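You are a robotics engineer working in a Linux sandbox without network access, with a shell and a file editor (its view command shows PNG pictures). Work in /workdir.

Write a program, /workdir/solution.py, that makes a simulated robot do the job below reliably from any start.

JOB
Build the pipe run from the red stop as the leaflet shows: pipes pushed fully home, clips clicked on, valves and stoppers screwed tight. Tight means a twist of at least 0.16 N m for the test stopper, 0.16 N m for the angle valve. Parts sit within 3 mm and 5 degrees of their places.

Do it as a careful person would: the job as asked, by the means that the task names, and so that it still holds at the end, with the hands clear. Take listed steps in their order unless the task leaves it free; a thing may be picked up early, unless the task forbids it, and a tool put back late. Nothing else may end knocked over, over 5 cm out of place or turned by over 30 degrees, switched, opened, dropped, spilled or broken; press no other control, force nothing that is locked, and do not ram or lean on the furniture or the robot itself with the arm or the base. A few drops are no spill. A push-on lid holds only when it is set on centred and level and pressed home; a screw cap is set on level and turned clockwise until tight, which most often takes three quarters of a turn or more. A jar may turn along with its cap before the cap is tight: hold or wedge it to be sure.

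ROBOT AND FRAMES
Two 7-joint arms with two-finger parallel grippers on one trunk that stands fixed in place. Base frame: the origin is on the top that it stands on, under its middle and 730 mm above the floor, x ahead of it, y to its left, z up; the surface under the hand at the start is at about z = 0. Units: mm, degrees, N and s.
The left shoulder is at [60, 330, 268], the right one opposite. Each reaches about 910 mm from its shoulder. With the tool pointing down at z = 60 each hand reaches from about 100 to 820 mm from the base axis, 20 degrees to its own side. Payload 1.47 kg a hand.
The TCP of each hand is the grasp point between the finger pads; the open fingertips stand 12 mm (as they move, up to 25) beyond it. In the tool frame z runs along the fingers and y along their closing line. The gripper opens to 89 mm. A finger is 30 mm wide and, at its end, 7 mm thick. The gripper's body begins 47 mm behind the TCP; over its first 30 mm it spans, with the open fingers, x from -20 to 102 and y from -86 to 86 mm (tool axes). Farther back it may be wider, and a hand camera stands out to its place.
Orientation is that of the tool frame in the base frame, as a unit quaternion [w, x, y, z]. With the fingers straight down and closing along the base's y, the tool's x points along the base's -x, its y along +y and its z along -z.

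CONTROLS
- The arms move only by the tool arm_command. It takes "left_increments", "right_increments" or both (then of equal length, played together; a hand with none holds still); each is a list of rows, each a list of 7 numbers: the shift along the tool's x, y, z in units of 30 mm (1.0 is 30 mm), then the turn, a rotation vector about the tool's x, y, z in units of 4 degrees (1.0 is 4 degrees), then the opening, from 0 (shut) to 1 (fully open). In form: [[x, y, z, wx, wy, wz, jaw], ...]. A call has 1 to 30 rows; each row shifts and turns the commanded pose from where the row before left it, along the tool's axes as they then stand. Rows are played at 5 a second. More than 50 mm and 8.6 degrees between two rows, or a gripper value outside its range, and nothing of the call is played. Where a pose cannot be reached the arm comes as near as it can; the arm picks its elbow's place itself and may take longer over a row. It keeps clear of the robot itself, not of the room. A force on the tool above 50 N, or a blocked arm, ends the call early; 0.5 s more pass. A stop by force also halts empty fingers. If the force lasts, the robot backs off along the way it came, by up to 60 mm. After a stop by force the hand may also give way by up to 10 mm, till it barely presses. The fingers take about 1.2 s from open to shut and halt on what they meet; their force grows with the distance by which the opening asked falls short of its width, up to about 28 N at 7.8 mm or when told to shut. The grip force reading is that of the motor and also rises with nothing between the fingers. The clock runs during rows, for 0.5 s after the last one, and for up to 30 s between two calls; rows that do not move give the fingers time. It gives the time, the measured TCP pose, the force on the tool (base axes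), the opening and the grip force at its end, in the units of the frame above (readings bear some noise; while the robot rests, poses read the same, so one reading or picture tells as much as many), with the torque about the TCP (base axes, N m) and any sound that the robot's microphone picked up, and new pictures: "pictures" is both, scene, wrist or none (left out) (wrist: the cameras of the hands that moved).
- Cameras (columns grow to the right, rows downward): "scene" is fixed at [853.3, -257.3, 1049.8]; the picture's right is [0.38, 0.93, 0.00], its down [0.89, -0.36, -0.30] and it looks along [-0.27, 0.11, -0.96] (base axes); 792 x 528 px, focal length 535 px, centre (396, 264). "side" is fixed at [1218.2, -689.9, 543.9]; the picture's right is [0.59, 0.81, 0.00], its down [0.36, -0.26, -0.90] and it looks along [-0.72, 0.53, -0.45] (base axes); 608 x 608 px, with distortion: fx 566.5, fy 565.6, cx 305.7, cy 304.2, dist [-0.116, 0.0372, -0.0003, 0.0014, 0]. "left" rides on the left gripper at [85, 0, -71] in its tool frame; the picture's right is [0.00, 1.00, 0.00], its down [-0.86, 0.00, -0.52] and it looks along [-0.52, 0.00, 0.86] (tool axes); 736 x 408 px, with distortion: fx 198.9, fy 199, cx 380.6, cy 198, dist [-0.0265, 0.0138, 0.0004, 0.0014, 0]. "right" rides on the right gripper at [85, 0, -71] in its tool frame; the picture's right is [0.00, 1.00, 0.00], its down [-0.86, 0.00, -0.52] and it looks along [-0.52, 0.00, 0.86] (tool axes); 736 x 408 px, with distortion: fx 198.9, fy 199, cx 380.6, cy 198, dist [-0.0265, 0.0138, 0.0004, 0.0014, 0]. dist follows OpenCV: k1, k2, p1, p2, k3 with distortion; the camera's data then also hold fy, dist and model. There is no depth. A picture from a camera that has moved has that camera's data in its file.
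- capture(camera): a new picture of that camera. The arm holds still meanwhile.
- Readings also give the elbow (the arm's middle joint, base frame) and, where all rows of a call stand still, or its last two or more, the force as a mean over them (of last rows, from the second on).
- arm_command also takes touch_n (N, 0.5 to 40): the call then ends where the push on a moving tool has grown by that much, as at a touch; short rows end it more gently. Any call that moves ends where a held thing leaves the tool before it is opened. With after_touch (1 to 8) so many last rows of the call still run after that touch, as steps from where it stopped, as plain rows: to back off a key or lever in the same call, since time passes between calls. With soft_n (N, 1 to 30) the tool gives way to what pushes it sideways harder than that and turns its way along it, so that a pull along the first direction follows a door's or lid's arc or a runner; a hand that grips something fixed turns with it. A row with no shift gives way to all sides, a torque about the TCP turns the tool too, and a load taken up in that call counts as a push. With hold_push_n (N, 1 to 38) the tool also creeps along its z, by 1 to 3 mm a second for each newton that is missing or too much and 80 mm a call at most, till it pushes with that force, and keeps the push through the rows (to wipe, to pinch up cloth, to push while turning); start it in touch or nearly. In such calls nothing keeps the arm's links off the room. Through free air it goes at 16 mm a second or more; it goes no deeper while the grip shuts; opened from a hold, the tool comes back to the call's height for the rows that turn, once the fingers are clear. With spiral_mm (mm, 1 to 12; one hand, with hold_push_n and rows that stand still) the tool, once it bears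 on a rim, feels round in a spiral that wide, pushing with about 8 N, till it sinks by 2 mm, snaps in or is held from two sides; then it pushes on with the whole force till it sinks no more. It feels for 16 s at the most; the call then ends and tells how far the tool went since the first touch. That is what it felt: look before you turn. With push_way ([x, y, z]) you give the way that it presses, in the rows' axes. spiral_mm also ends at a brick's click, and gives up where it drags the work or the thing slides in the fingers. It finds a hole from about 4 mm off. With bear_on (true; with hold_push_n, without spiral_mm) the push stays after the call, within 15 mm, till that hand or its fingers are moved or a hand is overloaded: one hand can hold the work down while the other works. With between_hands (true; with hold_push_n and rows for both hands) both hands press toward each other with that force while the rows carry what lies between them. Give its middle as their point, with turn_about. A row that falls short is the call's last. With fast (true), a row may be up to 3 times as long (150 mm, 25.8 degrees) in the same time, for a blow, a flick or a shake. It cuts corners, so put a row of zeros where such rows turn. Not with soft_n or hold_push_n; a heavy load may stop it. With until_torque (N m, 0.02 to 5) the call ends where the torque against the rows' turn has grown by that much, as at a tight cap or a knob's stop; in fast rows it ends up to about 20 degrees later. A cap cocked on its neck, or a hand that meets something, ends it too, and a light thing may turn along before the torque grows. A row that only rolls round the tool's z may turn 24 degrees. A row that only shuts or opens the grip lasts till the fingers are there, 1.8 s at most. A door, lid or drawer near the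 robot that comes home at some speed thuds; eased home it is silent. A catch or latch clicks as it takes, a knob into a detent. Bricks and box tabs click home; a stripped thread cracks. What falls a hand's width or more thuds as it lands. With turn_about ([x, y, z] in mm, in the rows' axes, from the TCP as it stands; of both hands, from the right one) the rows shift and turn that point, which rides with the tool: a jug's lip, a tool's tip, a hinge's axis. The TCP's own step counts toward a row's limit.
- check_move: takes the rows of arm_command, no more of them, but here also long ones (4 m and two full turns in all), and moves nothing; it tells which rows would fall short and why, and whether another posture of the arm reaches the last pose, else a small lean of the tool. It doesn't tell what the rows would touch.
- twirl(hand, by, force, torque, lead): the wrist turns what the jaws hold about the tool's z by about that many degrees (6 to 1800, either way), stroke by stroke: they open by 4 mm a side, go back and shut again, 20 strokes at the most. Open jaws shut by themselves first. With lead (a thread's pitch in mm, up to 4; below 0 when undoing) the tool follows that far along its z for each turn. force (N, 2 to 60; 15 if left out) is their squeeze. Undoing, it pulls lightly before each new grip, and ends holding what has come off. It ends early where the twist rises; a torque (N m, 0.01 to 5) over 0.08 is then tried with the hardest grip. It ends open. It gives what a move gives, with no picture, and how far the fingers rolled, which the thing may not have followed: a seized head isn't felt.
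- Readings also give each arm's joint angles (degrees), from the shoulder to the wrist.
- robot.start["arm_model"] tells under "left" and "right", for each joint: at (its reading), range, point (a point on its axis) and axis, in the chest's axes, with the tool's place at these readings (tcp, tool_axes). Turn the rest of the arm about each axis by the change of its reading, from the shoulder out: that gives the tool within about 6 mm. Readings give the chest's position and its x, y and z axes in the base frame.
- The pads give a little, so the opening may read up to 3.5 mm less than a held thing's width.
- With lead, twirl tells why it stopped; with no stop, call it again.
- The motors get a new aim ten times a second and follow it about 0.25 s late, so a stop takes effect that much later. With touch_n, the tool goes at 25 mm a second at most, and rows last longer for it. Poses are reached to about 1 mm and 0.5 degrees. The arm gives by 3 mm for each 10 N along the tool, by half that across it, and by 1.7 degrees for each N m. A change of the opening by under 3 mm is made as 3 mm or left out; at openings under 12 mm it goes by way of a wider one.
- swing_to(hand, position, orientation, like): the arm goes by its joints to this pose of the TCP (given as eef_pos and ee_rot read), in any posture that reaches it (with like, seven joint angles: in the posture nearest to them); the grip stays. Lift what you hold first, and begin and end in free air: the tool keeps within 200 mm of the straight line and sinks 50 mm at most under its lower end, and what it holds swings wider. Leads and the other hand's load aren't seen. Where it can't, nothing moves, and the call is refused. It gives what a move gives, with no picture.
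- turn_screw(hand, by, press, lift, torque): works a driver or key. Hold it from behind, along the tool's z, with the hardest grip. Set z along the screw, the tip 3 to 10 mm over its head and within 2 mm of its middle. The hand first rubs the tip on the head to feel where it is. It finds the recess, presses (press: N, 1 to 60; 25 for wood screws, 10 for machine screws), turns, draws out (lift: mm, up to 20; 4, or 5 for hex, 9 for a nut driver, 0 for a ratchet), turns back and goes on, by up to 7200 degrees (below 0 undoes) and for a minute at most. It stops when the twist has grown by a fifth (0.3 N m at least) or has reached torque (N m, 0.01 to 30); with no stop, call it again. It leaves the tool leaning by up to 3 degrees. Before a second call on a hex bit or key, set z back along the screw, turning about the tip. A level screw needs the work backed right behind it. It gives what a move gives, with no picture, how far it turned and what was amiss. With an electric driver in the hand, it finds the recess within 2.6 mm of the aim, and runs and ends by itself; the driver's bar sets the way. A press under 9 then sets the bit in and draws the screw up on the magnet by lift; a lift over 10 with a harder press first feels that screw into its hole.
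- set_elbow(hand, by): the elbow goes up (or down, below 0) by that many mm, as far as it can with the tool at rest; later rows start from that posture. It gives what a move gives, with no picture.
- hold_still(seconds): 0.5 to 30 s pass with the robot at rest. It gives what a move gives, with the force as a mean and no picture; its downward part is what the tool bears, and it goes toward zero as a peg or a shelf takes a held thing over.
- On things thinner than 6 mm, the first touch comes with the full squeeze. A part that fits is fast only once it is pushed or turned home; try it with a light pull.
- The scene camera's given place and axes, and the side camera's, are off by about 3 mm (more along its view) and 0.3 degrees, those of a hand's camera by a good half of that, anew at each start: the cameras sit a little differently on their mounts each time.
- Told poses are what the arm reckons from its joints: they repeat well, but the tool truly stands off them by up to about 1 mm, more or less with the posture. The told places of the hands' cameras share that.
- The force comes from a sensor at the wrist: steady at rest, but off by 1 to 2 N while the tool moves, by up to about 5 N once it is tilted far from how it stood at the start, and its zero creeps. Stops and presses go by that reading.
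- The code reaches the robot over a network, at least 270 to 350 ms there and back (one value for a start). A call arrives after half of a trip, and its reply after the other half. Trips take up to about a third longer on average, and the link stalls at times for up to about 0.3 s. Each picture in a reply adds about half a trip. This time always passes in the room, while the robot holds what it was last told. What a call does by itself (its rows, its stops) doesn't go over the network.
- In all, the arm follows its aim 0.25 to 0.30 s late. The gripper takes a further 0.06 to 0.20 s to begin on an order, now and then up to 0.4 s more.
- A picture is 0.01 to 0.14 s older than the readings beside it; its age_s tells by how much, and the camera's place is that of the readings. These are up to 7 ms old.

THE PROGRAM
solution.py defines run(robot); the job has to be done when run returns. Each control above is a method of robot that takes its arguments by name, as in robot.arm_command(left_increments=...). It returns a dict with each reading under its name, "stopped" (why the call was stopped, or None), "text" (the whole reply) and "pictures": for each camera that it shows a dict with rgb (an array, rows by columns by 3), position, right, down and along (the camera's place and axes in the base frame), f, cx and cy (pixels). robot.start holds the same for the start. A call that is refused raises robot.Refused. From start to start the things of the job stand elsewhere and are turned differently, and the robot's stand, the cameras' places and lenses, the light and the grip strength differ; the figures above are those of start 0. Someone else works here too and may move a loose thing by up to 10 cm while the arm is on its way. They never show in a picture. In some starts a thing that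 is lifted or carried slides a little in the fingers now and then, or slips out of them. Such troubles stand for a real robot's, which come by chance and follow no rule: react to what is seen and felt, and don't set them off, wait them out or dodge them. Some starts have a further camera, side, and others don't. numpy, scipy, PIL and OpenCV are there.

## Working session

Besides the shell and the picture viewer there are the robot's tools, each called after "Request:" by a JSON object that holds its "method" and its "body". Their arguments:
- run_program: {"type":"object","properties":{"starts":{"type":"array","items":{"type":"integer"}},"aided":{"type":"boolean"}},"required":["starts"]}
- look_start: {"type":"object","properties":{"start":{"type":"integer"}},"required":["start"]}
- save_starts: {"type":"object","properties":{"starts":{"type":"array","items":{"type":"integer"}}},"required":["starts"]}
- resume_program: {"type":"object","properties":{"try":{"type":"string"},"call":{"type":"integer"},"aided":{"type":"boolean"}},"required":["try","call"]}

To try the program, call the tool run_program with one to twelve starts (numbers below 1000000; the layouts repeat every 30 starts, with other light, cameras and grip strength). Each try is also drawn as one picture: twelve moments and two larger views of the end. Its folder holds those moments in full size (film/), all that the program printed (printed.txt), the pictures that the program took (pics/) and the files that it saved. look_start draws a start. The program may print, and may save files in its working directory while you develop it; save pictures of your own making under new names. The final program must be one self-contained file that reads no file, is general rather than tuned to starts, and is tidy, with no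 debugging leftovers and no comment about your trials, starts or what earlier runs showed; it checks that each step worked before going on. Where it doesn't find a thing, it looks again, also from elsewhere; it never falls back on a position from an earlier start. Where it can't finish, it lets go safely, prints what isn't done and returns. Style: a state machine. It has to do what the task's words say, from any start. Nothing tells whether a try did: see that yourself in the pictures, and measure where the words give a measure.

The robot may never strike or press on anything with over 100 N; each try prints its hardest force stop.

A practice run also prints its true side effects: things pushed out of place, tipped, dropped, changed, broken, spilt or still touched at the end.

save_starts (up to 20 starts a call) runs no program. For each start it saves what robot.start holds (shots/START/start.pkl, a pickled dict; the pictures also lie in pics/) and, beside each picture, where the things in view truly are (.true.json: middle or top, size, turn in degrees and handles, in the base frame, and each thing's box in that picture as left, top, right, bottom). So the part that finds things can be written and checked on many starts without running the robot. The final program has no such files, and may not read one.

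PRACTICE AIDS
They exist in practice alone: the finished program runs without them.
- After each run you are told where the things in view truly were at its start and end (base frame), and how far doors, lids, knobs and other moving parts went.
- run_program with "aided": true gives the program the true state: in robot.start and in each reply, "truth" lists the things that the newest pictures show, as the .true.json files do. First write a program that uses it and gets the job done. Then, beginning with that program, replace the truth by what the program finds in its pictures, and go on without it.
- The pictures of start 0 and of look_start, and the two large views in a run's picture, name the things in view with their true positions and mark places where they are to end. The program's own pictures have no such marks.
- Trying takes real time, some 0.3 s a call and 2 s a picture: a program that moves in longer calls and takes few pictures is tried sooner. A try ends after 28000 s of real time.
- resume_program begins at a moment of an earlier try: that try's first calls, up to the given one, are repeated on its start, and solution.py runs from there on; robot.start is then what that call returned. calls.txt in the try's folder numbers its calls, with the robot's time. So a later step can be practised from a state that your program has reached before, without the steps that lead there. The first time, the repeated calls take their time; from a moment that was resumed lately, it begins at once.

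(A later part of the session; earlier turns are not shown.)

```bash
cd /workdir; cat src/f_kinds.py src/g_world.py
```

```text
# ------------------------------------------------------------------- grasps

@cache
def hand_points(width, leeway):
    """Points on the hand, in the tool frame, as it shuts on a width from a leeway on each side."""
    tip, inner, outer = fingertip(width), width / 2, width / 2 + leeway
    slices = [(tip, both(15), (inner, outer + 7), 5), (tip - 6, both(15), (inner, outer + 10), 7),
              (tip - 12, both(15), (inner, outer + 13), 10), (tip - 22, both(15), (inner, outer + 13), 10),
              (tip - 36, both(18), (inner, outer + 15), 12), (tip - 50, both(19), (inner, outer + 29), 13),
              (tip - 66, both(20), (inner, outer + 43), 14), (-45, both(22), (6, 44), 15), (-47, (64, 104), (7, 21), 14),
              (-81, (-60, 106), (8, 23), 17), (-85, both(38), (30, 56), 20), (-122, (-60, 60), (10, 48), 20),
              (-175, both(50), (12, 58), 25), (-235, both(62), (15, 62), 31), (-300, both(62), (15, 62), 31)]
    half = np.vstack([grid(xs, ys, step, z).reshape(-1, 3) for z, xs, ys, step in slices])
    return np.vstack([half, half * (1, -1, 1)])


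def finger_prisms(gap):
    tip, inner = fingertip(gap), gap / 2
    return [box(both(half), (side * inner, side * (inner + thick)), (tip - back, tip - front))
            for side in both(1) for half, thick, front, back in ((15, 8, 0, 36), (18, 30, 36, 66))]


# A grasp: the tool's pose in the part's frame, the width it shuts on, and how much less surely it holds than the best.
GRASP = np.dtype([("pose", float, (4, 4)), ("width", float), ("flaw", float)])


def grasps_on(width, frames, heights, patch, bulk=None, leans=(0, 15, 30, 45, 60, 70, 90, 120, 150, 180), flaw=0.0):
    """The grasps across a width along each frame's y whose pads lie well on the patch (x, z) and keep off the bulk."""
    tip, hand = fingertip(width), hand_points(width, 6)
    patch, hand = grid(*patch, 1).reshape(-1, 3)[:, [0, 2, 1]], hand[hand[:, 2] > -50]
    grasps, flips = [], turns(Z, (0, 180))
    for height, lean, aside, depth in product(heights, leans, (0, -7, 7), (13, 9, 5.5, 2, -1.5)):
        pose = shift(z=height) @ spin(Y, lean) @ DOWN @ shift(aside, 0, depth - tip)
        touched = apply(inv(pose), patch)
        touched = touched[(np.abs(touched[:, 0]) < 13) & (touched[:, 2] < tip - 2)]
        spread = np.linalg.norm(touched.std(0)) if len(touched) > 3 else 0
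        if spread > 2:
            own_flaw = flaw + 6 / spread + abs(aside) / 14 + np.linalg.norm(touched.mean(0) - Z * (tip - 9)) / 12
            grasps += [(turned @ flip, width, own_flaw) for turned in frames @ pose
                       if bulk is None or bulk.outside(apply(turned, hand)).min() > 1.2 for flip in flips]
    return np.array(grasps, GRASP)


def end_grasps(length, frames, flaw):
    """The grasps from foot to top."""
    return grasps_on(length, frames @ shift(z=length / 2) @ spin(Y, 90) @ spin(Z, 90), [0], (both(6), both(6)), None, [0], flaw)


@dataclass(eq=False)
class Kind:
    name: str
    material: str
    shape: Shape
    plain: float        # the share of its edges that shows in a good fit
    downs: tuple        # the directions in its frame that may point down when it rests; the first is how it is fitted
    twins: tuple        # the turns about its z after which it fits as before
    grasps: np.ndarray
    screws: bool = False
    axle: np.ndarray = None     # the axis about which it is round

    def squared(self, pose):
        """A measured pose without what means nothing: the roll of a round part, and the last degrees of a tilt."""
        if self.axle is not None:
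            rolls = pose @ turns(self.axle, range(0, 360, 2))
            pose = rolls[np.argmin(rolls[:, 2, :3] @ self.downs[-1])]
        for down in self.downs:
            if np.abs(down).max() == 1 and angle_between(pose[:3, :3] @ down, -Z) < 3:
                middle = shift(*apply(pose, self.shape.middle))
                return middle @ tipped(pose[:3, :3] @ down, -Z) @ inv(middle) @ pose
        return pose

    def rests(self):
        """The poses in which it rests on a level top at the origin."""
        rests = [tipped(down, -Z) for down in self.downs]
        return np.array([shift(*-apply(rest, self.shape.middle)[:2], -apply(rest, self.shape.points)[:, 2].min()) @ rest
                         for rest in rests])


def lying(rolls, pitch):
    return [apply(spin(Z, roll) @ spin(Y, pitch), X) for roll in rolls]


NOZZLE_SWEEP = Shape(rod(23, 27, 37))
ROUND, LENGTHWISE, CROSSWISE = turns(Z, range(0, 360, 15)), turns(Z, (0, 180)), turns(Z, (90, 270))
RING = (0, 0), (33, 46)
ELBOW = Kind("elbow", "brass", ELBOW_SHAPE, 0.5, (-Z, *lying((90, 270), -12), *lying([180], -7), X, Z), (0,),
             np.r_[grasps_on(26.7, ROUND, [40], RING, Shape(*ELBOW_SHAPE.prisms[2:])), end_grasps(46, ROUND, 3),
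                   grasps_on(43.4, LENGTHWISE, [2], (both(17), (0, 3)), flaw=4)])
TEE = Kind("tee", "brass", TEE_SHAPE, 0.5, (-Z, *lying((90, 270), -12), X, Z), (0, 180),
           np.r_[grasps_on(26.7, ROUND, [40], RING, Shape(*TEE_SHAPE.prisms[2:])), end_grasps(46, ROUND, 3),
                 grasps_on(59.8, CROSSWISE, [20], (both(9), (11, 29)), flaw=4)])
PIPE = Kind("pipe", "copper", PIPE_SHAPE, 0.5, (-Z,), (0, 180),
            grasps_on(15, LENGTHWISE, [0], (both(47), (0, 0)), leans=(0, 15, 30, 45)), axle=X)
CLIP = Kind("clip", "white", CLIP_SHAPE, 0.7, (-Z, X, -X, Y, Z), (0, 180),
            np.r_[grasps_on(43, LENGTHWISE, (14, 28), (both(7), (0, 36))), end_grasps(36, LENGTHWISE, 2),
                  grasps_on(15.5, CROSSWISE, [30], (both(21), (28, 36)))])
VALVE = Kind("valve", "chrome", VALVE_SHAPE, 0.33, (-Z, *lying((180, 124, 236, 67, 293), 3)), range(0, 360, 30),
             np.r_[grasps_on(29.7, ROUND, [53], ((0, 0), (46, 59)), NOZZLE_SWEEP), end_grasps(62, ROUND, 2),
                   grasps_on(27, ROUND, [14], ((0, 0), (10, 18)), NOZZLE_SWEEP, [90], 3)], screws=True)
STOPPER = Kind("stopper", "blue", STOPPER_SHAPE, 0.5, (-Z, Z, *lying([0], -1)), range(0, 360, 30),
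               np.r_[grasps_on(27.8, ROUND, (14, 24, 35), ((0, 0), (12, 42))), end_grasps(44, ROUND, 2)],
               screws=True, axle=Z)
KINDS = ELBOW, TEE, PIPE, CLIP, VALVE, STOPPER


# -------------------------------------------------------------------- world

class Terrain:
    """The height of what stands on the table, seen from above, as it is and widened by some margins."""

    CORNER, SIZE, MARGINS = np.array([100, -800]), (800, 1600), (2, 4, 8)

    def __init__(self, prisms):
        heights = np.zeros(self.SIZE, np.float32)
        for prism in prisms:
            low, high = self.cells(corners(prism).min(0) - 1), self.cells(corners(prism).max(0) + 2)
            window = heights[low[0]:high[0], low[1]:high[1]]
            cells = np.argwhere(window > -1) + low + self.CORNER
            tops = Shape(prism).exit(np.c_[cells, np.zeros(len(cells))], Z[None]) if len(cells) else window
            np.maximum(window, tops.reshape(window.shape), out=window)
        self.heights = {0: heights, **{margin: grown(heights, margin) for margin in self.MARGINS}}

    def cells(self, points):
        return tuple(np.clip(np.int32(points[..., k] - self.CORNER[k] + 0.5), 0, self.SIZE[k] - 1) for k in (0, 1))

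    def above(self, points, margin=0):
        """How far the lowest of the points stays above the terrain."""
        return np.min(points[..., 2] - self.heights[margin][self.cells(points)], axis=-1)

    def room(self, points):
        """How many of the margins the points keep."""
        return sum(self.above(points, margin) > 1 for margin in self.MARGINS)


def spread(count):
    """Directions spread evenly over the sphere."""
    height, angle = 1 - (2 * np.arange(count) + 1) / count, 2.4 * np.arange(count)
    return np.c_[np.sqrt(1 - height ** 2) * np.cos(angle), np.sqrt(1 - height ** 2) * np.sin(angle), height]


@dataclass(eq=False)
class Part:
    """A part, known at first by its material and place alone, and by its kind and pose after a close look."""
    material: str
    place: np.ndarray
    doubt: int = 0          # 1 for a faint spot, 2 where a close look found nothing
    kind: Kind = None
    pose: np.ndarray = None
    fresh: bool = False     # whether the pose was seen since the last upset
    fitted: bool = False

    def put(self, pose):
        self.pose, self.place = pose, apply(pose, self.kind.shape.middle)

    def distance(self, place):
        return np.linalg.norm((self.place - place)[:2])

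    def covers(self, place):
        """Whether a spot at this place may be this very part."""
        points = apply(self.pose, self.kind.shape.points) if self.kind is PIPE else self.place[None]
        return np.linalg.norm((points - place)[:, :2], axis=1).min() < (15 if self.kind is PIPE else 25)

    def prisms(self):
        if self.kind:
            return self.kind.shape.at(self.pose)
        return [rod(32, 0, 58 if self.material == "brass" else 44, shift(*self.place[:2]), 12)]


class World:
    """What is known of the bench, the rail and the parts."""

    def __init__(self):
        self.bench = self.rail = self.leaflet = None
        self.parts = []

    def loose(self):
        return [part for part in self.parts if not part.fitted and not part.doubt]

    def terrain(self, without=None):
        prisms = BENCH.at(self.bench) + RAIL.at(self.rail) + RAIL_BED.at(self.rail)
        prisms += [] if self.leaflet is None else LEAFLET.at(self.bench @ self.leaflet)
        return Terrain(prisms + [prism for part in self.parts if part is not without and not part.doubt
                                 for prism in part.prisms()])

    def spots(self, picture, seen):
        """Where each material shows in a picture that shows the bench at the pose seen."""
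        known = [*BENCH.prisms[1:], *RAIL.at(RAIL_ON_BENCH), *([] if self.leaflet is None else LEAFLET.at(self.leaflet))]
        known += [prism for part in self.parts if part.fitted for prism in part.kind.shape.at(inv(self.bench) @ part.pose)]
        return {material: [apply(self.bench, place) for place in places]
                for material, places in find_spots(picture, seen, known).items()}

    def add_spots(self, spots, wanted):
        """Takes in the spots that are new; of each material, as many as are wanted count as likely."""
        for material, places in spots.items():
            same = [part for part in self.parts if part.material == material and not part.fitted]
            places = [place for place in places if all(part.distance(place) > 10 for part in same if part.doubt == 2)]
            self.parts += [Part(material, place, int(rank >= wanted.count(material))) for rank, place in enumerate(places[:8])
                           if not any(part.covers(place) for part in same if part.doubt < 2)]

    def align(self, pictures, place, spans=(0,)):
        """Corrects the bench and the rail from pictures taken near a place, trying starts as far off as the spans."""
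        about, on_bench = placed(self.bench, place), inv(self.bench) @ self.rail
        starts = [self.bench @ shift(x, y) for x, y in product(spans, spans)]
        self.bench = locate(BENCH, starts, pictures, (2, 2, 0.4 * len(spans), 0.03, 0.03, 0.15), about)
        self.rail = self.bench @ on_bench
        if np.all(np.abs(apply(inv(self.rail), place)[:2]) < (240, 60)):
            starts = [self.rail @ shift(x) for x in (0, -1.5, 1.5, -3, 3)]
            self.rail = locate(RAIL, starts, pictures, (1, 1, 0.2, 0.02, 0.02, 0.1), about)

    def recognise(self, part, pictures, thorough=True):
        """Finds the kind and pose of a part in close pictures. Tells whether they show it."""
        ground, finds = Terrain(BOARD.at(self.bench)), []

        def weigh(kind, pose):
            pose = refine(kind.shape, pose, pictures)
            share, evidence = support(kind.shape, pose, pictures)
            sunk = max(0, -ground.above(apply(pose, kind.shape.points)) - 2.5)
            finds.append((evidence - 25 * sunk, share / kind.plain, kind, pose))

        if part.kind:
            weigh(part.kind, part.pose)
        for tumbled in (False, True)[:1 + thorough]:
            for kind in (kind for kind in KINDS if kind.material == part.material):
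                rests = [tipped(down, -Z) for down in (spread(70) if tumbled else kind.downs)]
                rotations = every(turns(Z, range(0, 360, 20 if tumbled else 15)), rests)
                for pose in search(kind.shape, rotations, part.place, pictures, *((24, 4) if tumbled else (6, 2))):
                    weigh(kind, refine(kind.shape, pose, pictures, reaches=(7, 5, 4)) if tumbled else pose)
            evidence, plain, kind, pose = max(finds, key=lambda find: find[0])
            if plain > 0.87:
                break
        note('  recognise', part.material, kind.name, 'plain %.2f ev %.0f' % (plain, evidence), 'tumbled' * tumbled, versus(kind, pose))  #DEV
        if plain < (0.65 if thorough else 0.8) or evidence < 40:
            return False
        part.kind, part.doubt, part.fresh = kind, 0, True
        part.put(kind.squared(pose))
        twice = [other for other in self.parts if other.distance(part.place) < 15
                 or other.material == part.material and not other.kind and part.covers(other.place)]
        self.parts = [other for other in self.parts if other is part or other.fitted or other not in twice]
        for picture in pictures:
            picture.cover(part.prisms())
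        return True
```

```bash
cd /workdir; cat src/h_planner.py src/i_hand.py src/dev.py; cat dv.py rl.py
```

```text
# ----------------------------------------------------------------- planning

def strain(terrain, arm, tools, widths):
    """How awkward it is to hold the tool so, infinite where it can't be done, and the leeway for the fingers."""
    costs, leeways = np.full(len(tools), np.inf), np.full(len(tools), 3.0)
    lean, ease = angle_between(tools[:, :3, 2], -Z), np.zeros(len(tools))
    upright = (lean < 73) & (np.abs(tools[:, 2, 1]) < 0.18)
    ease[upright] = arm.ease(tools[upright])
    for width, (leeway, extra) in product(np.unique(widths), ((6, 0), (3, 2))):
        left = np.flatnonzero((widths == width) & (ease > 0) & np.isinf(costs))
        for some in np.array_split(left, len(left) // 300 + 1):
            room = terrain.room(apply(tools[some], hand_points(width, leeway)))
            costs[some], leeways[some] = extra + np.array([np.inf, 2, 0.7, 0])[np.int32(room)], leeway
    return costs + 3 * np.exp(-np.maximum(ease, 0) / 8) + (lean / 55) ** 2 + 5 * np.abs(tools[:, 2, 1]), leeways


@dataclass
class Hop:
    """One carry: an arm takes the part with a grasp and sets it down, at its goal or to take it afresh."""
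    cost: float
    arm: Arm
    grasp: np.void
    target: np.ndarray
    final: bool


class Planner:
    """Finds the carries that bring a part from how it lies to its goal."""

    HOP_COST = 5

    def __init__(self, arms, terrain, bench, kind, goal, entry, luck):
        self.arms, self.terrain, self.kind, self.goal, self.entry, self.luck = arms, terrain, kind, goal, entry, luck
        spots = [bench @ shift(*spot) for spot in grid(both(350), (-130, 140), 45, BOARD_TOP).reshape(-1, 3)]
        yaws, outline = turns(Z, range(0, 360, 20)), kind.shape.points[::5]
        stages = [every(every(spots, yaws), [rest]) for rest in kind.rests()]
        self.stages = [poses[terrain.above(apply(poses, outline), 8) > -1] for poses in stages]
        if kind.screws:
            holes = every(bench @ BLOCKS @ shift(z=BLOCK_TOP - THREAD), yaws)
            self.stages[0] = holes[terrain.above(apply(holes, outline[outline[:, 2] > THREAD]), 4) > -1]

    def best(self, arm, grasps, costs, targets, offsets=((0, 0, 0),)):
        """For each target, the cheapest of the grasps with which the arm can put the part there."""
        if not len(grasps):
            return []
        tools, widths = every(targets, grasps["pose"]), np.tile(grasps["width"], len(targets))
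        worst = np.max([strain(self.terrain, arm, shift(*offset) @ tools, widths)[0] for offset in offsets], axis=0)
        totals = worst.reshape(len(targets), -1) + costs + self.luck(len(costs)) + self.luck((len(targets), 1))
        return [(total.min(), grasps[total.argmin()], target) for total, target in zip(totals, targets)
                if np.isfinite(total.min())]

    def holds(self, pose):
        """For each arm, the grasps by which it can take the part as it lies, with their costs."""
        grasps = self.kind.grasps
        for arm in self.arms:
            costs = strain(self.terrain, arm, pose @ grasps["pose"], grasps["width"])[0] + grasps["flaw"]
            yield arm, grasps[np.isfinite(costs)], costs[np.isfinite(costs)]

    def handicap(self, arm, tools):
        """What it costs to drive the part home with the tool at these poses in the goal's frame."""
        if self.kind.screws:
            return np.where((angle_between(tools[:, :3, 2], -Z) < 3) & (np.hypot(*tools[:, :2, 3].T) < 2), 0, np.inf)
        if self.kind is PIPE:       # the other hand needs room to hold the fitting down
            overhang = -apply(tools, hand_points(15, 0))[..., 0].min(1)
            return np.where((overhang < 63) & (arm.side * self.entry[1] > 0), overhang / 20, np.inf)
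        return 4 * np.abs(tools[:, 1, 1]) * (self.kind is not CLIP)     # a push across the pads would pivot a fitting

    def finishes(self, arm, grasps, costs):
        hops = []
        for twin in turns(Z, self.kind.twins) if len(grasps) else ():
            totals = costs + self.handicap(arm, twin @ grasps["pose"])
            few = np.argsort(totals)[:min(300, np.isfinite(totals).sum())]
            hops += [Hop(cost, arm, grasp, target, True) for cost, grasp, target
                     in self.best(arm, grasps[few], totals[few], [self.goal @ twin], (0 * X, self.entry))]
        return hops

    def stopovers(self, arm, grasps, costs, pose, stages):
        if not len(stages):
            return []
        tools = stages[0] @ grasps["pose"]
        usable = np.flatnonzero((tools[:, 2, 2] < -0.3) & (np.abs(tools[:, 2, 1]) < 0.18))
        usable = usable[apply(tools[usable], hand_points(30, 3)[::3])[..., 2].min(1) > BOARD_TOP]
        few = usable[np.argsort(costs[usable] + 3 * tools[usable, 2, 2])[:max(10, 4000 // len(stages))]]
        return [Hop(cost + (np.linalg.norm((target - pose)[:2, 3]) + 1.5 * np.linalg.norm((target - self.goal)[:2, 3])) / 250,
                    arm, grasp, target, False)
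                for cost, grasp, target in self.best(arm, grasps[few], costs[few], stages)]

    def route(self, holds, pose, stops):
        """The first carry of the cheapest way with so many stops, bearing the cost of all; None if there is none."""
        if stops == 0:
            hops = [hop for hold in holds for hop in self.finishes(*hold)]
        else:
            tries = [hop for hold, stages in product(holds, self.stages[:1] if stops == 1 else self.stages[1:])
                     for hop in self.stopovers(*hold, pose, stages)]
            tries.sort(key=lambda hop: hop.cost)
            hops = []
            for hop in tries[:4] + tries[4::len(tries) // 16 + 1]:
                onward = self.route(list(self.holds(hop.target)), hop.target, stops - 1)
                if onward:
                    hops.append(replace(hop, cost=hop.cost + self.HOP_COST + onward.cost))
                if len(hops) == 4:
                    break
        return min(hops, key=lambda hop: hop.cost, default=None)

    def aside(self, pose, away):
        """The easiest carry to any free place that is well away from a point."""
        far = [poses[np.linalg.norm((poses[:, :3, 3] - away)[:, :2], axis=1) > 110] for poses in self.stages]
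        hops = [hop for hold, stages in product(self.holds(pose), far) for hop in self.stopovers(*hold, pose, stages)]
        return min(hops, key=lambda hop: hop.cost, default=None)

    def plan(self, pose):
        """The next carry for a part that lies at a pose."""
        holds, hops = list(self.holds(pose)), []
        for stops in range(3):
            hops += filter(None, [self.route(holds, pose, stops)])
            if hops and min(hop.cost for hop in hops) < 9 * (stops + 1) + 3:
                break
        return min(hops, key=lambda hop: hop.cost, default=None)


# -------------------------------------------------------------------- hands

FINGER_EDGES = Shape(*[box(xs, (side * 45.12, side * 45.13), zs)
                       for side in both(1) for xs, zs in (((-15.58, -15.57), (-22, 8)), ((-12, 11), (11.04, 11.05)))])
TALLEST_LOOSE = BOARD_TOP + RING_TOP


def clearance(terrain, tools, points):
    """How far points that ride on the tool stay above the terrain, and above anything that may have been put there."""
    points = apply(tools, points).reshape(-1, 3)
    return min(terrain.above(points, 8), points[:, 2].min() - TALLEST_LOOSE)


class Hand(Arm):
    """An arm with its camera. How the open fingers show in it tells where the camera truly sits."""

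    CAMERA, ALONG = np.array([84.88, 0.06, -70.59]), unit(np.array([-0.5173, 0, 0.8558]))

    def __init__(self, robot, name, readings):
        super().__init__(robot, name, readings)
        self.parked = False
        self.cameras = []
        self.calibrate(robot.start["pictures"][name])

    def picture(self, data, tool, camera):
        right, down, along = np.array([Y, np.cross(self.ALONG, Y), self.ALONG]) @ tool[:3, :3].T
        return Picture(dict(data, position=apply(tool, camera), right=right, down=down, along=along))

    def calibrate(self, data):
        picture = self.picture(data, np.eye(4), self.CAMERA)
        fingers = refine(FINGER_EDGES, np.eye(4), [picture], (3, 3, 3, 0, 0, 0), np.eye(4), (5, 4, 3, 2, 1.4, 1, 1))
        self.cameras.append(self.CAMERA - fingers[:3, 3])

    def look(self):
        data = self.robot.capture(camera=self.name)["pictures"][self.name]
        if self.gap() > FULL_GAP - 0.5:
            self.calibrate(data)
        picture = self.picture(data, self.pose(), np.median(self.cameras, axis=0))
        picture.cover(Shape(*finger_prisms(self.gap())).at(self.pose()))
        keep(self, data, picture)  #DEV
        return picture

    def outline(self, opening=None):
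        """Points on the hand as it is, or as it opens further."""
        width = round(self.gap())
        return hand_points(width, max(0, (opening or 0) - width) / 2)

    def travel(self, terrain, pose, load=np.zeros((0, 3))):
        """Goes to a pose, rising on the way as far as it takes to keep the hand and its load clear of the terrain."""
        self.aim, self.parked = self.pose(), False
        points, height = np.vstack([self.outline(), load]), min(self.aim[2, 3], pose[2, 3])
        for _ in range(25):
            over = np.array([moved(end, Z * max(0, height - end[2, 3])) for end in (self.aim, pose)])
            tools, room = self.reach(np.linspace(*self.posture(over), 60))
            missing = max(10 - clearance(terrain, tools, points), min(0, *room[[0, -1]]) - room.min())
            if missing < 1:
                break
            height += max(missing, 5)
        if height > self.aim[2, 3] + 1:
            self.move(over[0], 25)
        self.swing(over[1])
        self.move(pose, 25, rest=1)
        error = inv(self.pose()) @ pose
        if np.linalg.norm(error[:3, 3]) > 5 or np.linalg.norm(turn_of(error)) > 2.5:
            raise Setback("the hand fell short of a pose")
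        self.tare()

    def withdraw(self, terrain):
        """Rises straight up and opens wide."""
        rise = 12 - clearance(terrain, self.pose(), self.outline(FULL_GAP))
        self.nudge(Z * (max(rise, 0) + max(self.load()[2], 0) / 3), step=15)
        self.grip(FULL_GAP)

    def park(self, terrain):
        """Goes out of the other hand's way and the scene camera's view."""
        if not self.parked:
            self.travel(terrain, placed(spin(Z, 40 * self.side) @ DOWN, (330, 540 * self.side, 330)))
            self.parked = True


import pickle, time, builtins
np.set_printoptions(suppress=True, linewidth=250)
DEV = dict(truth=[], t=0, n=0, pics=[], t0=time.time())
def note(*a):
    with open('log.txt', 'a') as f: builtins.print(*a, *(['@%.0f/%.0f' % (DEV['t'], time.time() - DEV['t0'])] if a[0][0] != ' ' else []), file=f)
def extras(reply):
    return ' | '.join(l for l in reply['text'].split('\n') if not l.startswith(('left_', 'right_', 'chest', 'time_s', 'left joints', 'right joints', 'truth', 'hardest press', 'stops so far')))[:300]
def trace(arm, control, arguments, reply):
    DEV['t'] = reply['time_s']; x = extras(reply)
    with open('trace.txt', 'a') as f:
        builtins.print('%.1f' % reply['time_s'], arm.name[0], control[:5], len(arguments.get(arm.name + '_increments', [])), {k: v for k, v in arguments.items() if k in ('touch_n', 'hold_push_n')} or '', arm.pose()[:3, 3], 'F', arm.load().round(1), 'M', arm.read('moment'), 'gap', arm.gap(), 'J', arm.read('joint angles').round().astype(int), x[:120], file=f)
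    if x and 'changed by as much' not in x and control != 'twirl' and 'spiral_mm' not in arguments: note('  !', arm.name, x, '@%.0f' % DEV['t'])
def keep(hand, data, picture):
    DEV['n'] += 1
    with open('views.pkl', 'ab') as f:
        pickle.dump(dict(n=DEV['n'], t=DEV['t'], hand=hand.name, pose=hand.pose(), gap=hand.gap(), truth=DEV['truth'], cam={**{k: v for k, v in data.items() if k != 'rgb'}, 'position': picture.eye, 'right': picture.axes[0], 'down': picture.axes[1], 'along': picture.axes[2]}), f)
def versus(kind, pose):
    c = apply(pose, kind.shape.middle); T = [t for t in DEV['truth'] if kind.name in t['name'] and 'board' not in t['name'] and 'leaflet' not in t['name'] and (kind is not PIPE or 'copper' in t['name'])]
    if not T: return '#%d at %s tilt %.0f' % (DEV['n'], c.round(), angle_between(pose[:3, 2], Z))
    t = min(T, key=lambda t: np.linalg.norm(c - t['centre']))
    return '#%d at %s err %s tilt %.0f/%.0f' % (DEV['n'], c.round(), (c - t['centre']).round(1), angle_between(pose[:3, 2], Z), t['tilt'])
class Spy:
    def __init__(self, robot): self.robot = robot
    def __getattr__(self, name): return getattr(self.robot, name)
    def capture(self, camera):
        reply = self.robot.capture(camera=camera); DEV['truth'] = reply.get('truth', []); return reply
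def run(robot):
    Job(Spy(robot)).run()
import sys,os
def build(*mods):
    g={'__name__':'dv'}
    exec(''.join(open(f'/workdir/src/{m}.py').read() for m in mods),g); return g
globals().update(build('a_base','b_shapes','c_models','d_vision','e_survey','f_kinds','g_world','h_planner','i_hand','j_job','dev'))
from vlib import *
def draw(p,items,ctr=None,sc=4,half=50,dots=True):
    if ctr is None: ctr=apply(items[0][1],items[0][0].middle)
    m=p.project(np.array(ctr,float))
    A=np.array([[sc,0,sc*(half-m[0]+.5)-.5],[0,sc,sc*(half-m[1]+.5)-.5]])
    im=cv2.warpAffine(p.rgb[:,:,::-1],A,(int(2*half*sc),int(2*half*sc)),flags=cv2.INTER_CUBIC)
    for shape,pose in items if dots else []:
        P,_,d,f,w=p.match(shape,pose,0.8)
        for q,ff,ww in zip((p.project(P)-m+half)*sc-.5,f,w):
            if ww>0.05 and np.abs(q).max()<3000: cv2.circle(im,(int(q[0]*16),int(q[1]*16)),int(10+sc*2),(0,255,0) if ff>.3 else (255,0,255),-1,cv2.LINE_AA,4)
    return im
from scipy.spatial import cKDTree
def fitdims(fn,q,samples,slack,iters=6,zero_mean=None,prior=2.0,reaches=(2,1.4,1,1,.8,.8),about=None):
    """samples: list of [pose, pictures]; q dict of dims"""
    names=list(q); q={k:v+0.013*np.sin(i*1.7+1) for i,(k,v) in enumerate(q.items())}; slack=np.array(slack,float)
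    P0=[s[0].copy() for s in samples]
    for it in range(iters):
        M=fn(**q); tree=cKDTree(M.points); D=[]
        for n in names:
            for eps in (1e-4,-1e-4):
                M2=fn(**{**q,n:q[n]+eps})
                if len(M2.points)==len(M.points): break
            D.append((M2.points-M.points)/eps if len(M2.points)==len(M.points) else 0*M.points)
        D=np.array(D); H=np.eye(len(names))/prior**2; b=np.zeros(len(names)); back=[]
        for s in samples:
            pose,pics=s[:2]
            P,A,d,f,w=map(np.concatenate,zip(*[p.match(M,pose,reaches[min(it,len(reaches)-1)]) for p in pics]))
            i=tree.query(apply(inv(pose),P))[1]; Al=A@pose[:3,:3]
            Jq=np.einsum('knj,nj->nk',D[:,i],Al); Jp=np.c_[Al,np.radians(np.cross(M.points[i]-M.middle,Al))]*slack; W=f*w/4
            Hp=inv((Jp.T*W)@Jp+np.eye(6)); C=(Jq.T*W)@Jp; bp=(Jp.T*W)@d
            H+=(Jq.T*W)@Jq-C@Hp@C.T; b+=(Jq.T*W)@d-C@Hp@bp; back.append((Hp,C,bp))
        if zero_mean is not None:
            m=np.mean([(inv(p0)@s[0])[:3,3]+(slack*(Hp@bp))[:3] for s,p0,(Hp,C,bp) in zip(samples,P0,back)],0); G=np.mean([-(slack[:,None]*(Hp@C.T))[:3] for Hp,C,bp in back],0)
            H+=zero_mean*G.T@G; b+=-zero_mean*G.T@m
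        dq=np.linalg.solve(H,b)
        for n,x in zip(names,dq): q[n]+=x
        for s,(Hp,C,bp) in zip(samples,back):
            st=slack*(Hp@(bp-C.T@dq)); s[0]=s[0]@shift(*M.middle)@shift(*st[:3])@spin(st[3:])@shift(*-M.middle)
    M=fn(**q); sd=np.sqrt(np.diag(inv(H)))
    print({n:(round(float(q[n]),2)) for n in names},'sd',sd.round(2),'support %.3f'%np.mean([support(M,*s[:2])[0] for s in samples]))
    return q
from dv import *
def load(run):
    L=[]; f=open(f'/workdir/runs/{run}/views.pkl','rb')
    while True:
        try: L.append(pickle.load(f))
        except EOFError: return L
def picture(run,e):
    fs=sorted(glob.glob(f'/workdir/runs/{run}/pics/*_left.png')+glob.glob(f'/workdir/runs/{run}/pics/*_right.png')); fs=[f for f in fs if '/000_' not in f]
    p=Picture(dict(e['cam'],rgb=np.ascontiguousarray(cv2.imread(fs[e['n']-1])[:,:,::-1]))); p.cover(Shape(*finger_prisms(e['gap'])).at(e['pose'])); return p
```

```bash
cd /workdir; for s in 0 10 19 2 22 24 26 3 5 13; do echo "== $s"; grep -n -E "SETBACK" runs/037_start$s/log.txt | cut -c1-260; tail -1 runs/037_start$s/log.txt | cut -c1-100; done
```

```text
== 0
  verify plain 0.95 [-0.1  0.4  0.2] [ 0.1  0.1 -0.2] #166 at [466.  48.  75.] err [-0.5 -0.7  1.1] 
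== 10
  verify plain 0.93 [-0.3  0.   0. ] [0.  0.3 0.1] #138 at [466. 147.  75.] err [0.2 0.2 0.8] tilt 0
== 19
307:SETBACK the stopper did not find its hole @1829/2944
  verify plain 0.93 [ 0.  -0.2  0.2] [-0.1  0.   1.2] #157 at [466. 249.  75.] err [0.1 0.5 0.8] til
== 2
203:SETBACK the clip did not sink into its place @1236/2165
284:SETBACK it found no way there; nothing moved @1612/2653
300:SETBACK it found no way there; nothing moved @1673/2721
316:SETBACK it found no way there; nothing moved @1733/2787
332:SETBACK it found no way there; nothing moved @1793/2853
348:SETBACK it found no way there; nothing moved @1854/2916
364:SETBACK it found no way there; nothing moved @1915/2984
372:SETBACK stopped in row 1 (left hand): the held thing left the tool; the commanded pose is now the measured one @1922/2995
SETBACK stopped in row 1 (left hand): the held thing left the tool; the commanded pose is now the me
== 22
94:SETBACK stopped in row 3 (left hand): the held thing left the tool; the commanded pose is now the measured one @621/1113
123:SETBACK the tee did not sink into its place @759/1304
159:SETBACK stopped (left hand): the held thing left the tool; the commanded pose is now the measured one @902/1499
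474:SETBACK stopped in row 3 (right hand): the held thing left the tool; the commanded pose is now the measured one @2341/3511
517:SETBACK the valve is no longer where it was @2522/3717
527:SETBACK the valve is no longer where it was @2560/3753
613:SETBACK stopped (left hand): the held thing left the tool; the commanded pose is now the measured one @2978/4295
650:SETBACK stopped (left hand): the held thing left the tool; the commanded pose is now the measured one @3203/4637
706:SETBACK no stopper was found @3502/5021
711:SETBACK no stopper was found @3538/5059
716:SETBACK no stopper was found @3567/5090
721:SETBACK no stopper was found @3601/5130
RECOVER stopper on elbow 2 @3601/5130
== 24
13:SETBACK stopped in row 3 (right hand): the held thing left the tool; the commanded pose is now the measured one @80/96
120:SETBACK the pipe is no longer where it was @745/1269
130:SETBACK the pipe is no longer where it was @774/1301
344:SETBACK it found no way there; nothing moved @1968/3143
360:SETBACK it found no way there; nothing moved @2044/3221
426:SETBACK it found no way there; nothing moved @2390/3690
442:SETBACK it found no way there; nothing moved @2445/3757
478:SETBACK the stopper did not find its hole @2590/3972
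521:SETBACK the stopper did not find its hole @2759/4205
545:SETBACK the stopper did not find its hole @2856/4325
567:SETBACK the stopper did not find its hole @2953/4473
589:SETBACK the stopper did not find its hole @3046/4617
SETBACK the stopper did not find its hole @3046/4617
== 26
264:SETBACK no grasp was found @1743/2909
271:SETBACK no grasp was found @1773/2938
278:SETBACK no grasp was found @1799/2964
285:SETBACK no grasp was found @1824/2989
RECOVER valve on tee 2 @1824/2989
== 3
29:SETBACK the fingers met something on the way down @135/172
126:SETBACK stopped (left hand): the held thing left the tool; the commanded pose is now the measured one @782/1304
140:SETBACK the pipe is no longer where it was @839/1366
185:SETBACK the elbow did not sink into its place @1156/1975
296:SETBACK it found no way there; nothing moved @1693/2698
  verify plain 0.97 [ 0.  -0.2  0.7] [ 0.3  0.2 -0.3] #207 at [467. 148.  75.] err [ 1.1 -0.1  1.3] 
== 5
311:SETBACK the valve did not find its hole @1747/2840
  verify plain 0.89 [-0.1  0.3  0.9] [ 0.   0.3 -0.3] #170 at [465. 105.  75.] err [ 0.  -0.4  1.1] 
== 13
143:SETBACK the elbow is no longer where it was @968/1784
160:SETBACK it found no way there; nothing moved @1072/1921
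189:SETBACK the elbow did not sink into its place @1209/2131
208:SETBACK stopped in row 3 (right hand): the held thing left the tool; the commanded pose is now the measured one @1286/2230
RECOVER elbow 2 @1286/2230
```

```bash
cd /workdir; ls runs/037_start2; grep -n -B14 -A3 "no way there" runs/037_start2/log.txt | head -90 | cut -c1-220
```

```text
calls.txt
film
film.png
log.txt
pics
printed.txt
solution.py
trace.txt
views.pkl
270-  landed 3.0 [0.1 0.  0.7] [-0.3  0.3]
271-DRIVE clip 2 @1525/2545
272-  ! right heard: snap @1552
273-  pressed -1.7 [-1.9  0.1 25.9] snaps 1
274-VERIFY clip 2 @1556/2595
275-  verify plain 0.72 [ 0.   0.  -0.3] [0.1 0.1 0.3] #111 at [ 466. -132.   34.] err [0.8 0.7 0.3] tilt 0/0
276-FIND clip 3 @1568/2608
277-  recognise white clip plain 1.01 ev 821  #114 at [531. 140.  21.] err [ 0.5 -0.   0.7] tilt 92/90
278-PLAN clip 3 @1582/2624
279-  hop clip left cost 6.9 final True width 43 lean 45 -> 45 [-23.   0.  41.] to [466. -13.  17.]
280-PICK clip 3 @1582/2624
281-  hover plain 1.12 [-0.5  0.8  0. ] leeway 6.0 #115 at [530. 141.  21.] err [0.1 0.8 0.7] tilt 90/90
282-  gap 42.7 [0.1 0.2 0.1] 26.9
283-CARRY clip 3 @1610/2649
284:SETBACK it found no way there; nothing moved @1612/2653
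285-RECOVER clip 3 @1612/2653
286-CARRY clip 3 @1614/2654
287-  in hand firm plain 0.87 ev 163 [ 0.1 -0.1  0. ] [-0.2  0.1  0. ] #116 at [530. 142.  78.] err [-0.1  0.7  0.8] tilt 90/90
288-  in hand slid plain 0.89 ev 197 [ 0.9 -0.3 -0.3] [-0.4 -2.1  0.1] #116 at [530. 142.  78.] err [-0.2  0.8  1.2] tilt 88/90
289-  target moved [-0.5  0.7  0.1]
290-SET_DOWN clip 3 @1616/2659
291-  landed 0.1 [0.1 0.1 0.6] [ 0.2 -0.4]
292-FIND clip 3 @1631/2679
293-  recognise white clip plain 0.99 ev 887  #119 at [530. 141.  21.] err [0.  0.6 0.8] tilt 90/90
294-PLAN clip 3 @1648/2697
295-  hop clip left cost 7.8 final True width 43 lean 45 -> 45 [23.  0. 41.] to [466. -12.  17.]
296-PICK clip 3 @1648/2697
297-  hover plain 1.10 [-0.   0.2 -0. ] leeway 6.0 #120 at [530. 141.  21.] err [0.  0.9 0.8] tilt 90/90
298-  gap 42.7 [-0.4 -0.3  2.5] 27.2
299-CARRY clip 3 @1671/2718
300:SETBACK it found no way there; nothing moved @1673/2721
301-RECOVER clip 3 @1673/2721
302-CARRY clip 3 @1674/2724
303-  in hand firm plain 0.86 ev 161 [-0.1 -0.3 -0.2] [ 0.   0.  -0.2] #121 at [530. 142.  78.] err [0.3 1.6 0.8] tilt 90/90
304-  in hand slid plain 0.89 ev 196 [ 0.8 -0.4 -0.8] [-0.2 -2.  -0.1] #121 at [530. 142.  78.] err [0.2 1.9 1.4] tilt 88/90
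305-  target moved [-0.3  0.4 -0.1]
306-SET_DOWN clip 3 @1677/2729
307-  landed 0.6 [ 0.1 -0.2  0.9] [-0.2 -0.8]
308-FIND clip 3 @1692/2746
309-  recognise white clip plain 1.02 ev 920  #124 at [530. 140.  21.] err [-0.   0.4  1.3] tilt 91/90
310-PLAN clip 3 @1708/2763
311-  hop clip left cost 9.8 final True width 43 lean 45 -> 45 [20.  0. 39.] to [466. -12.  17.]
312-PICK clip 3 @1708/2763
313-  hover plain 1.09 [-0.4  0.7  0. ] leeway 6.0 #125 at [530. 141.  21.] err [-0.5  1.   1.4] tilt 90/90
314-  gap 42.7 [ 0.  -0.3  0.3] 27.9
315-CARRY clip 3 @1731/2784
316:SETBACK it found no way there; nothing moved @1733/2787
317-RECOVER clip 3 @1733/2787
318-CARRY clip 3 @1735/2789
319-  in hand firm plain 0.86 ev 165 [ 0.5 -0.1  0.5] [-0.2  0.  -0.3] #126 at [530. 141.  78.] err [-0.2  0.8  0.9] tilt 90/90
320-  in hand slid plain 0.92 ev 207 [ 0.7 -0.2  0.9] [-0.4 -2.7 -0.4] #126 at [530. 141.  77.] err [-0.2  0.8  0.4] tilt 87/90
321-  target moved [-0.   0.1 -0.2]
322-SET_DOWN clip 3 @1737/2794
323-  landed 0.1 [-0.1  0.6  0.5] [ 0.1 -0.6]
324-FIND clip 3 @1752/2812
325-  recognise white clip plain 1.01 ev 916  #129 at [530. 140.  21.] err [0.8 0.8 1.2] tilt 91/90
326-PLAN clip 3 @1769/2829
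327-  hop clip left cost 9.2 final True width 43 lean 45 -> 45 [-23.   0.  41.] to [466. -12.  17.]
328-PICK clip 3 @1769/2829
329-  hover plain 1.09 [-0.2  0.2  0. ] leeway 6.0 #130 at [530. 140.  21.] err [0.6 1.  1.2] tilt 90/90
330-  gap 42.7 [-0.1  0.3  0.1] 27.7
331-CARRY clip 3 @1792/2850
332:SETBACK it found no way there; nothing moved @1793/2853
333-RECOVER clip 3 @1793/2853
334-CARRY clip 3 @1795/2854
335-  in hand firm plain 0.89 ev 170 [-0.2 -0.1 -0. ] [-0.2 -0.2 -0.1] #131 at [530. 140.  78.] err [0.1 0.8 1. ] tilt 90/90
336-  in hand slid plain 0.93 ev 209 [ 0.1 -0.2  0.1] [-0.5 -2.  -0.1] #131 at [530. 140.  78.] err [0.1 0.9 0.7] tilt 88/90
337-  target moved [-0.1 -0.  -0.1]
338-SET_DOWN clip 3 @1798/2859
339-  landed -0.3 [ 0.1  0.5 -0.1] [-0.5 -0.2]
340-FIND clip 3 @1812/2876
341-  recognise white clip plain 1.04 ev 906  #134 at [529. 139.  21.] err [0.4 0.7 1. ] tilt 90/90
342-PLAN clip 3 @1828/2891
343-  hop clip left cost 8.6 final True width 43 lean 45 -> 45 [-23.   0.  41.] to [466. -12.  17.]
344-PICK clip 3 @1828/2892
345-  hover plain 1.11 [-0.1  0.4  0. ] leeway 6.0 #135 at [529. 139.  21.] err [0.3 1.2 1. ] tilt 90/90
346-  gap 42.7 [ 0.1 -0.4 -0.4] 27.6
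347-CARRY clip 3 @1852/2912
348:SETBACK it found no way there; nothing moved @1854/2916
349-RECOVER clip 3 @1854/2916
350-CARRY clip 3 @1855/2917
351-  in hand firm plain 0.89 ev 169 [ 0.1 -0.3 -0.1] [-0.   0.2 -0.4] #136 at [530. 139.  78.] err [-0.4  1.  -0. ] tilt 91/90
352-  in hand slid plain 0.94 ev 213 [ 1.2 -0.4 -1. ] [-0.2 -2.1 -0.5] #136 at [529. 139.  79.] err [-0.5  1.2  0.9] tilt 88/90
353-  target moved [-0.3  0.3 -0.1]
354-SET_DOWN clip 3 @1858/2922
355-  landed -0.7 [0.1 0.1 0.2] [-0.4  0.1]
356-FIND clip 3 @1873/2939
357-  recognise white clip plain 1.01 ev 913  #139 at [529. 139.  21.] err [-0.   0.5  0.8] tilt 91/90
358-PLAN clip 3 @1890/2956
359-  hop clip left cost 9.6 final True width 43 lean 45 -> 45 [20.  0. 39.] to [466. -12.  17.]
```

```bash
cd /workdir; grep -n -i -B3 -A1 "refus\|no way" runs/037_start2/calls.txt | head -30 | cut -c1-420; echo; awk '$1>1600 && $1<1620' runs/037_start2/trace.txt | cut -c1-200; echo; for s in 3 13 24; do echo "= $s"; grep -n -i -B1 "refus\|no way" runs/037_start$s/calls.txt | cut -c1-420; done
```

```text
1600.2 l arm_c 1  [515.5 157.8  97.8] F [-0.1  0.   0. ] M [-0.26 -0.09 -0.13] gap 54.7 J [  36    7  -18  140  107   25 -131] 
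1601.3 l arm_c 1  [515.7 158.7  97.8] F [-0.2 -0.3 -0.2] M [-0.23 -0.11 -0.09] gap 54.7 J [  36    7  -18  140  107   25 -131] 
1604.4 l arm_c 11 {'touch_n': 3.5} [514.4 158.9  62.5] F [ 0.  -0.5 -0.2] M [-0.22 -0.09 -0.1 ] gap 54.7 J [  39   14  -23  139  115   29 -138] 
1606.2 l arm_c 4 {'touch_n': 3.5} [515.3 158.7  50.5] F [-0.2 -0.1 -0.4] M [-0.27 -0.12 -0.1 ] gap 54.7 J [  39   16  -23  139  117   30 -141] 
1608.2 l arm_c 6 {'touch_n': 3.5} [515.7 158.3  43.9] F [ 0.2  0.1 -0.2] M [-0.28 -0.06 -0.15] gap 54.7 J [  39   17  -23  138  118   31 -142] 
1610.5 l arm_c 1  [515.7 158.4  43.9] F [0.1 0.2 0.1] M [-0.26 -0.08 -0.15] gap 42.7 J [  39   17  -23  138  118   31 -142] 
1612.2 l arm_c 3  [515.  158.7 117.1] F [ 0.  -0.3 -0.1] M [-0.21 -0.07 -0.11] gap 42.7 J [  40    4  -22  141  102   23 -125] 
1613.8 l arm_c 1  [515.4 159.  117. ] F [-0.1 -0.3 -0.2] M [-0.22 -0.08 -0.11] gap 42.7 J [  40    4  -22  141  102   24 -126] 
1615.2 l swing 0  [515.3 159.2 101. ] F [-0.1 -0.1  0. ] M [-0.22 -0.07 -0.11] gap 42.7 J [  39    7  -22  140  106   25 -130] 
1616.5 l arm_c 2  [515.1 159.  101. ] F [-0.1 -0.2 -0.1] M [-0.22 -0.09 -0.11] gap 42.7 J [  39    7  -22  140  106   25 -130] 
1618.4 l arm_c 1  [515.1 159.  101. ] F [0. 0. 0.] M [-0.21 -0.07 -0.1 ] gap 42.7 J [  39    7  -22  140  106   25 -130] 

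= 3
= 13
= 24
```

```bash
cd /workdir; awk '$2>1600 && $2<1620' runs/037_start2/calls.txt | head; head -5 runs/037_start2/calls.txt | cut -c1-300; grep -n "161[0-5]\." runs/037_start2/calls.txt | cut -c1-400; cat runs/037_start2/printed.txt | head
```

```text
1000 1600.2 s arm_command
1001 1601.3 s arm_command
1002 1604.4 s arm_command
1003 1606.2 s arm_command
1004 1608.2 s arm_command
1005 1610.5 s arm_command
1006 1612.2 s arm_command
1007 1613.8 s arm_command
1008 1615.2 s swing_to
1009 1616.5 s arm_command
1 4.4 s swing_to
2 5.7 s arm_command
3 8.3 s swing_to
4 11.0 s swing_to
5 12.2 s arm_command
1005:1005 1610.5 s arm_command
1006:1006 1612.2 s arm_command
1007:1007 1613.8 s arm_command
1008:1008 1615.2 s swing_to
clip 1: the clip did not sink into its place
clip 3: it found no way there; nothing moved
clip 3: it found no way there; nothing moved
clip 3: it found no way there; nothing moved
clip 3: it found no way there; nothing moved
clip 3: it found no way there; nothing moved
clip 3: it found no way there; nothing moved
clip 3: stopped in row 1 (left hand): the held thing left the tool; the commanded pose is now the measured one
Not done: clip 3, valve on tee 1, valve on tee 2, stopper on elbow 1, stopper on elbow 2
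```

```bash
cd /workdir; for st in "3 1693" "13 1072" "24 1968" "24 2044" "24 2390" "24 2445"; do set -- $st; echo "= $1 $2"; awk -v t=$2 '$1>t-6 && $1<t+1' runs/037_start$1/trace.txt | cut -c1-200; grep -B8 "no way there.*@$2" runs/037_start$1/log.txt | grep hop | cut -c1-200; done
```

```text
= 3 1693
1688.6 l arm_c 1  [601.4 196.5  43.4] F [ 0.2 -0.4  0.3] M [-0.01  0.13 -0.01] gap 43.2 J [ 25  47 -16  79  13  76  -3] 
1690.7 l arm_c 5  [599.6 196.  158.2] F [ 0.  -0.3  0.1] M [-0.02  0.11  0.  ] gap 43.2 J [ 25  39 -17  73  10  90  -2] 
1693.1 l swing 0  [561.7  -8.9 133.5] F [ 0.  -0.3 -0.1] M [-0.04  0.13  0.08] gap 43.2 J [ 58  47 -18  71 -24  81  58] 
  hop clip left cost 15.3 final False width 43 lean 20 -> 70 [23.  0. 29.] to [ 396. -285.   12.]
= 13 1072
1066.2 r arm_c 6 {'touch_n': 3.5} [385.1 232.4  78.7] F [ 0.6 -0.2  0. ] M [-0.01  0.02  0.02] gap 38.5 J [ 72  38 -17  93  31  42 120] 
1068.4 r arm_c 6 {'touch_n': 3.5} [383.7 232.7  71.4] F [ 0.2  0.  -0.1] M [-0.05 -0.03  0.  ] gap 38.5 J [ 72  39 -17  93  31  41 120] 
1070.2 r arm_c 1  [384.2 232.8  71.8] F [ 0.  -0.1  0.3] M [-0.05 -0.05 -0.01] gap 26.6 J [ 72  39 -17  93  31  41 119] 
1071.9 r arm_c 3  [383.8 233.1 134.2] F [ 0.2  0.  -1. ] M [-0.05 -0.03  0.  ] gap 26.6 J [ 73  34 -19  91  27  48 123] 
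  hop elbow right cost 4.2 final True width 27 lean 15 -> 15 [-0. -5. 59.] to [466. 246.  16.]
= 24 1968
1962.6 l arm_c 4 {'touch_n': 3.5} [ 573.4 -121.1   49.9] F [-0.1 -0.3  0. ] M [ 0.03  0.03 -0.01] gap 40.0 J [  44   45  -14   92   82   46 -117] 
1964.6 l arm_c 6 {'touch_n': 3.5} [ 573.3 -121.    42.5] F [-0.5 -0.4 -0.1] M [0.05 0.   0.03] gap 40.0 J [  44   46  -14   92   83   46 -118] 
1966.3 l arm_c 1  [ 573.2 -121.    42.7] F [-0.4 -0.4  0.3] M [0.08 0.02 0.01] gap 26.4 J [  44   46  -14   92   83   46 -118] 
1968.1 l arm_c 3  [ 573.4 -120.5  103. ] F [ 0.  -0.5  0. ] M [ 0.07  0.04 -0.02] gap 26.4 J [  45   39  -15   94   77   47 -111] 
  hop stopper left cost 11.5 final False width 28 lean 47 -> 45 [-16.   0.  40.] to [ 636. -142.   16.]
= 24 2044
2038.5 l arm_c 4 {'touch_n': 3.5} [ 573.4 -122.1   49.3] F [ 0.1 -0.2  0.3] M [ 0.08  0.05 -0.02] gap 39.6 J [  44   46  -14   92   82   46 -117] 
2040.6 l arm_c 6 {'touch_n': 3.5} [ 573.4 -122.1   42.3] F [-0.1 -0.1  0. ] M [0.04 0.03 0.  ] gap 39.6 J [  43   46  -13   92   83   46 -118] 
2042.3 l arm_c 1  [ 573.4 -122.1   42.6] F [-0.1 -0.1  0.3] M [0.05 0.04 0.  ] gap 26.4 J [  43   46  -13   92   83   46 -118] 
2044.0 l arm_c 3  [ 573.1 -122.   102.7] F [-0.2 -0.2 -0.2] M [0.05 0.01 0.  ] gap 26.4 J [  46   40  -17   94   78   48 -111] 
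  hop stopper left cost 12.4 final False width 28 lean 47 -> 45 [-16.   0.  40.] to [ 636. -142.   16.]
= 24 2390
2385.2 l arm_c 7 {'touch_n': 3.5} [619.8 -24.8  43.7] F [-0.1 -0.1  0.1] M [-0.11 -0.02  0.  ] gap 40.4 J [ 49  58 -19  63  -5  67 -70] 
2387.6 l arm_c 1  [619.9 -24.8  43.8] F [-0.8  0.2  2.2] M [-0.05  0.01  0.  ] gap 28.3 J [ 49  58 -19  62  -5  67 -70] 
2389.5 l arm_c 4  [619.7 -24.2 120.3] F [ 0.3  0.2 -0.2] M [-0.15  0.04  0.01] gap 28.3 J [ 49  53 -18  59  -6  76 -72] 
  hop stopper left cost 13.9 final False width 28 lean 21 -> 70 [-18.   0.  34.] to [636. 298.  16.]
= 24 2445
2439.9 l arm_c 4 {'touch_n': 3.5} [617.7 -32.5  50.7] F [-0.2  0.1  0.4] M [-0.16  0.01  0.01] gap 40.0 J [ 48  59 -16  59  -6  71 -70] 
2441.8 l arm_c 5 {'touch_n': 3.5} [617.9 -31.8  44.7] F [-0.2  0.  -0.2] M [-0.09  0.    0.01] gap 40.0 J [ 48  60 -16  59  -6  70 -70] 
2443.5 l arm_c 1  [618.  -31.9  44.9] F [-0.1 -0.1 -0.2] M [-0.09  0.02  0.02] gap 26.4 J [ 48  60 -16  59  -6  70 -70] 
2445.3 l arm_c 4  [618.1 -31.6 123.2] F [-0.2  0.3 -0.1] M [-0.14  0.02  0.01] gap 26.4 J [ 48  55 -16  55  -6  79 -72] 
  hop stopper left cost 15.0 final False width 28 lean 21 -> 70 [-18.   0.  42.] to [636. 298.  15.]
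```

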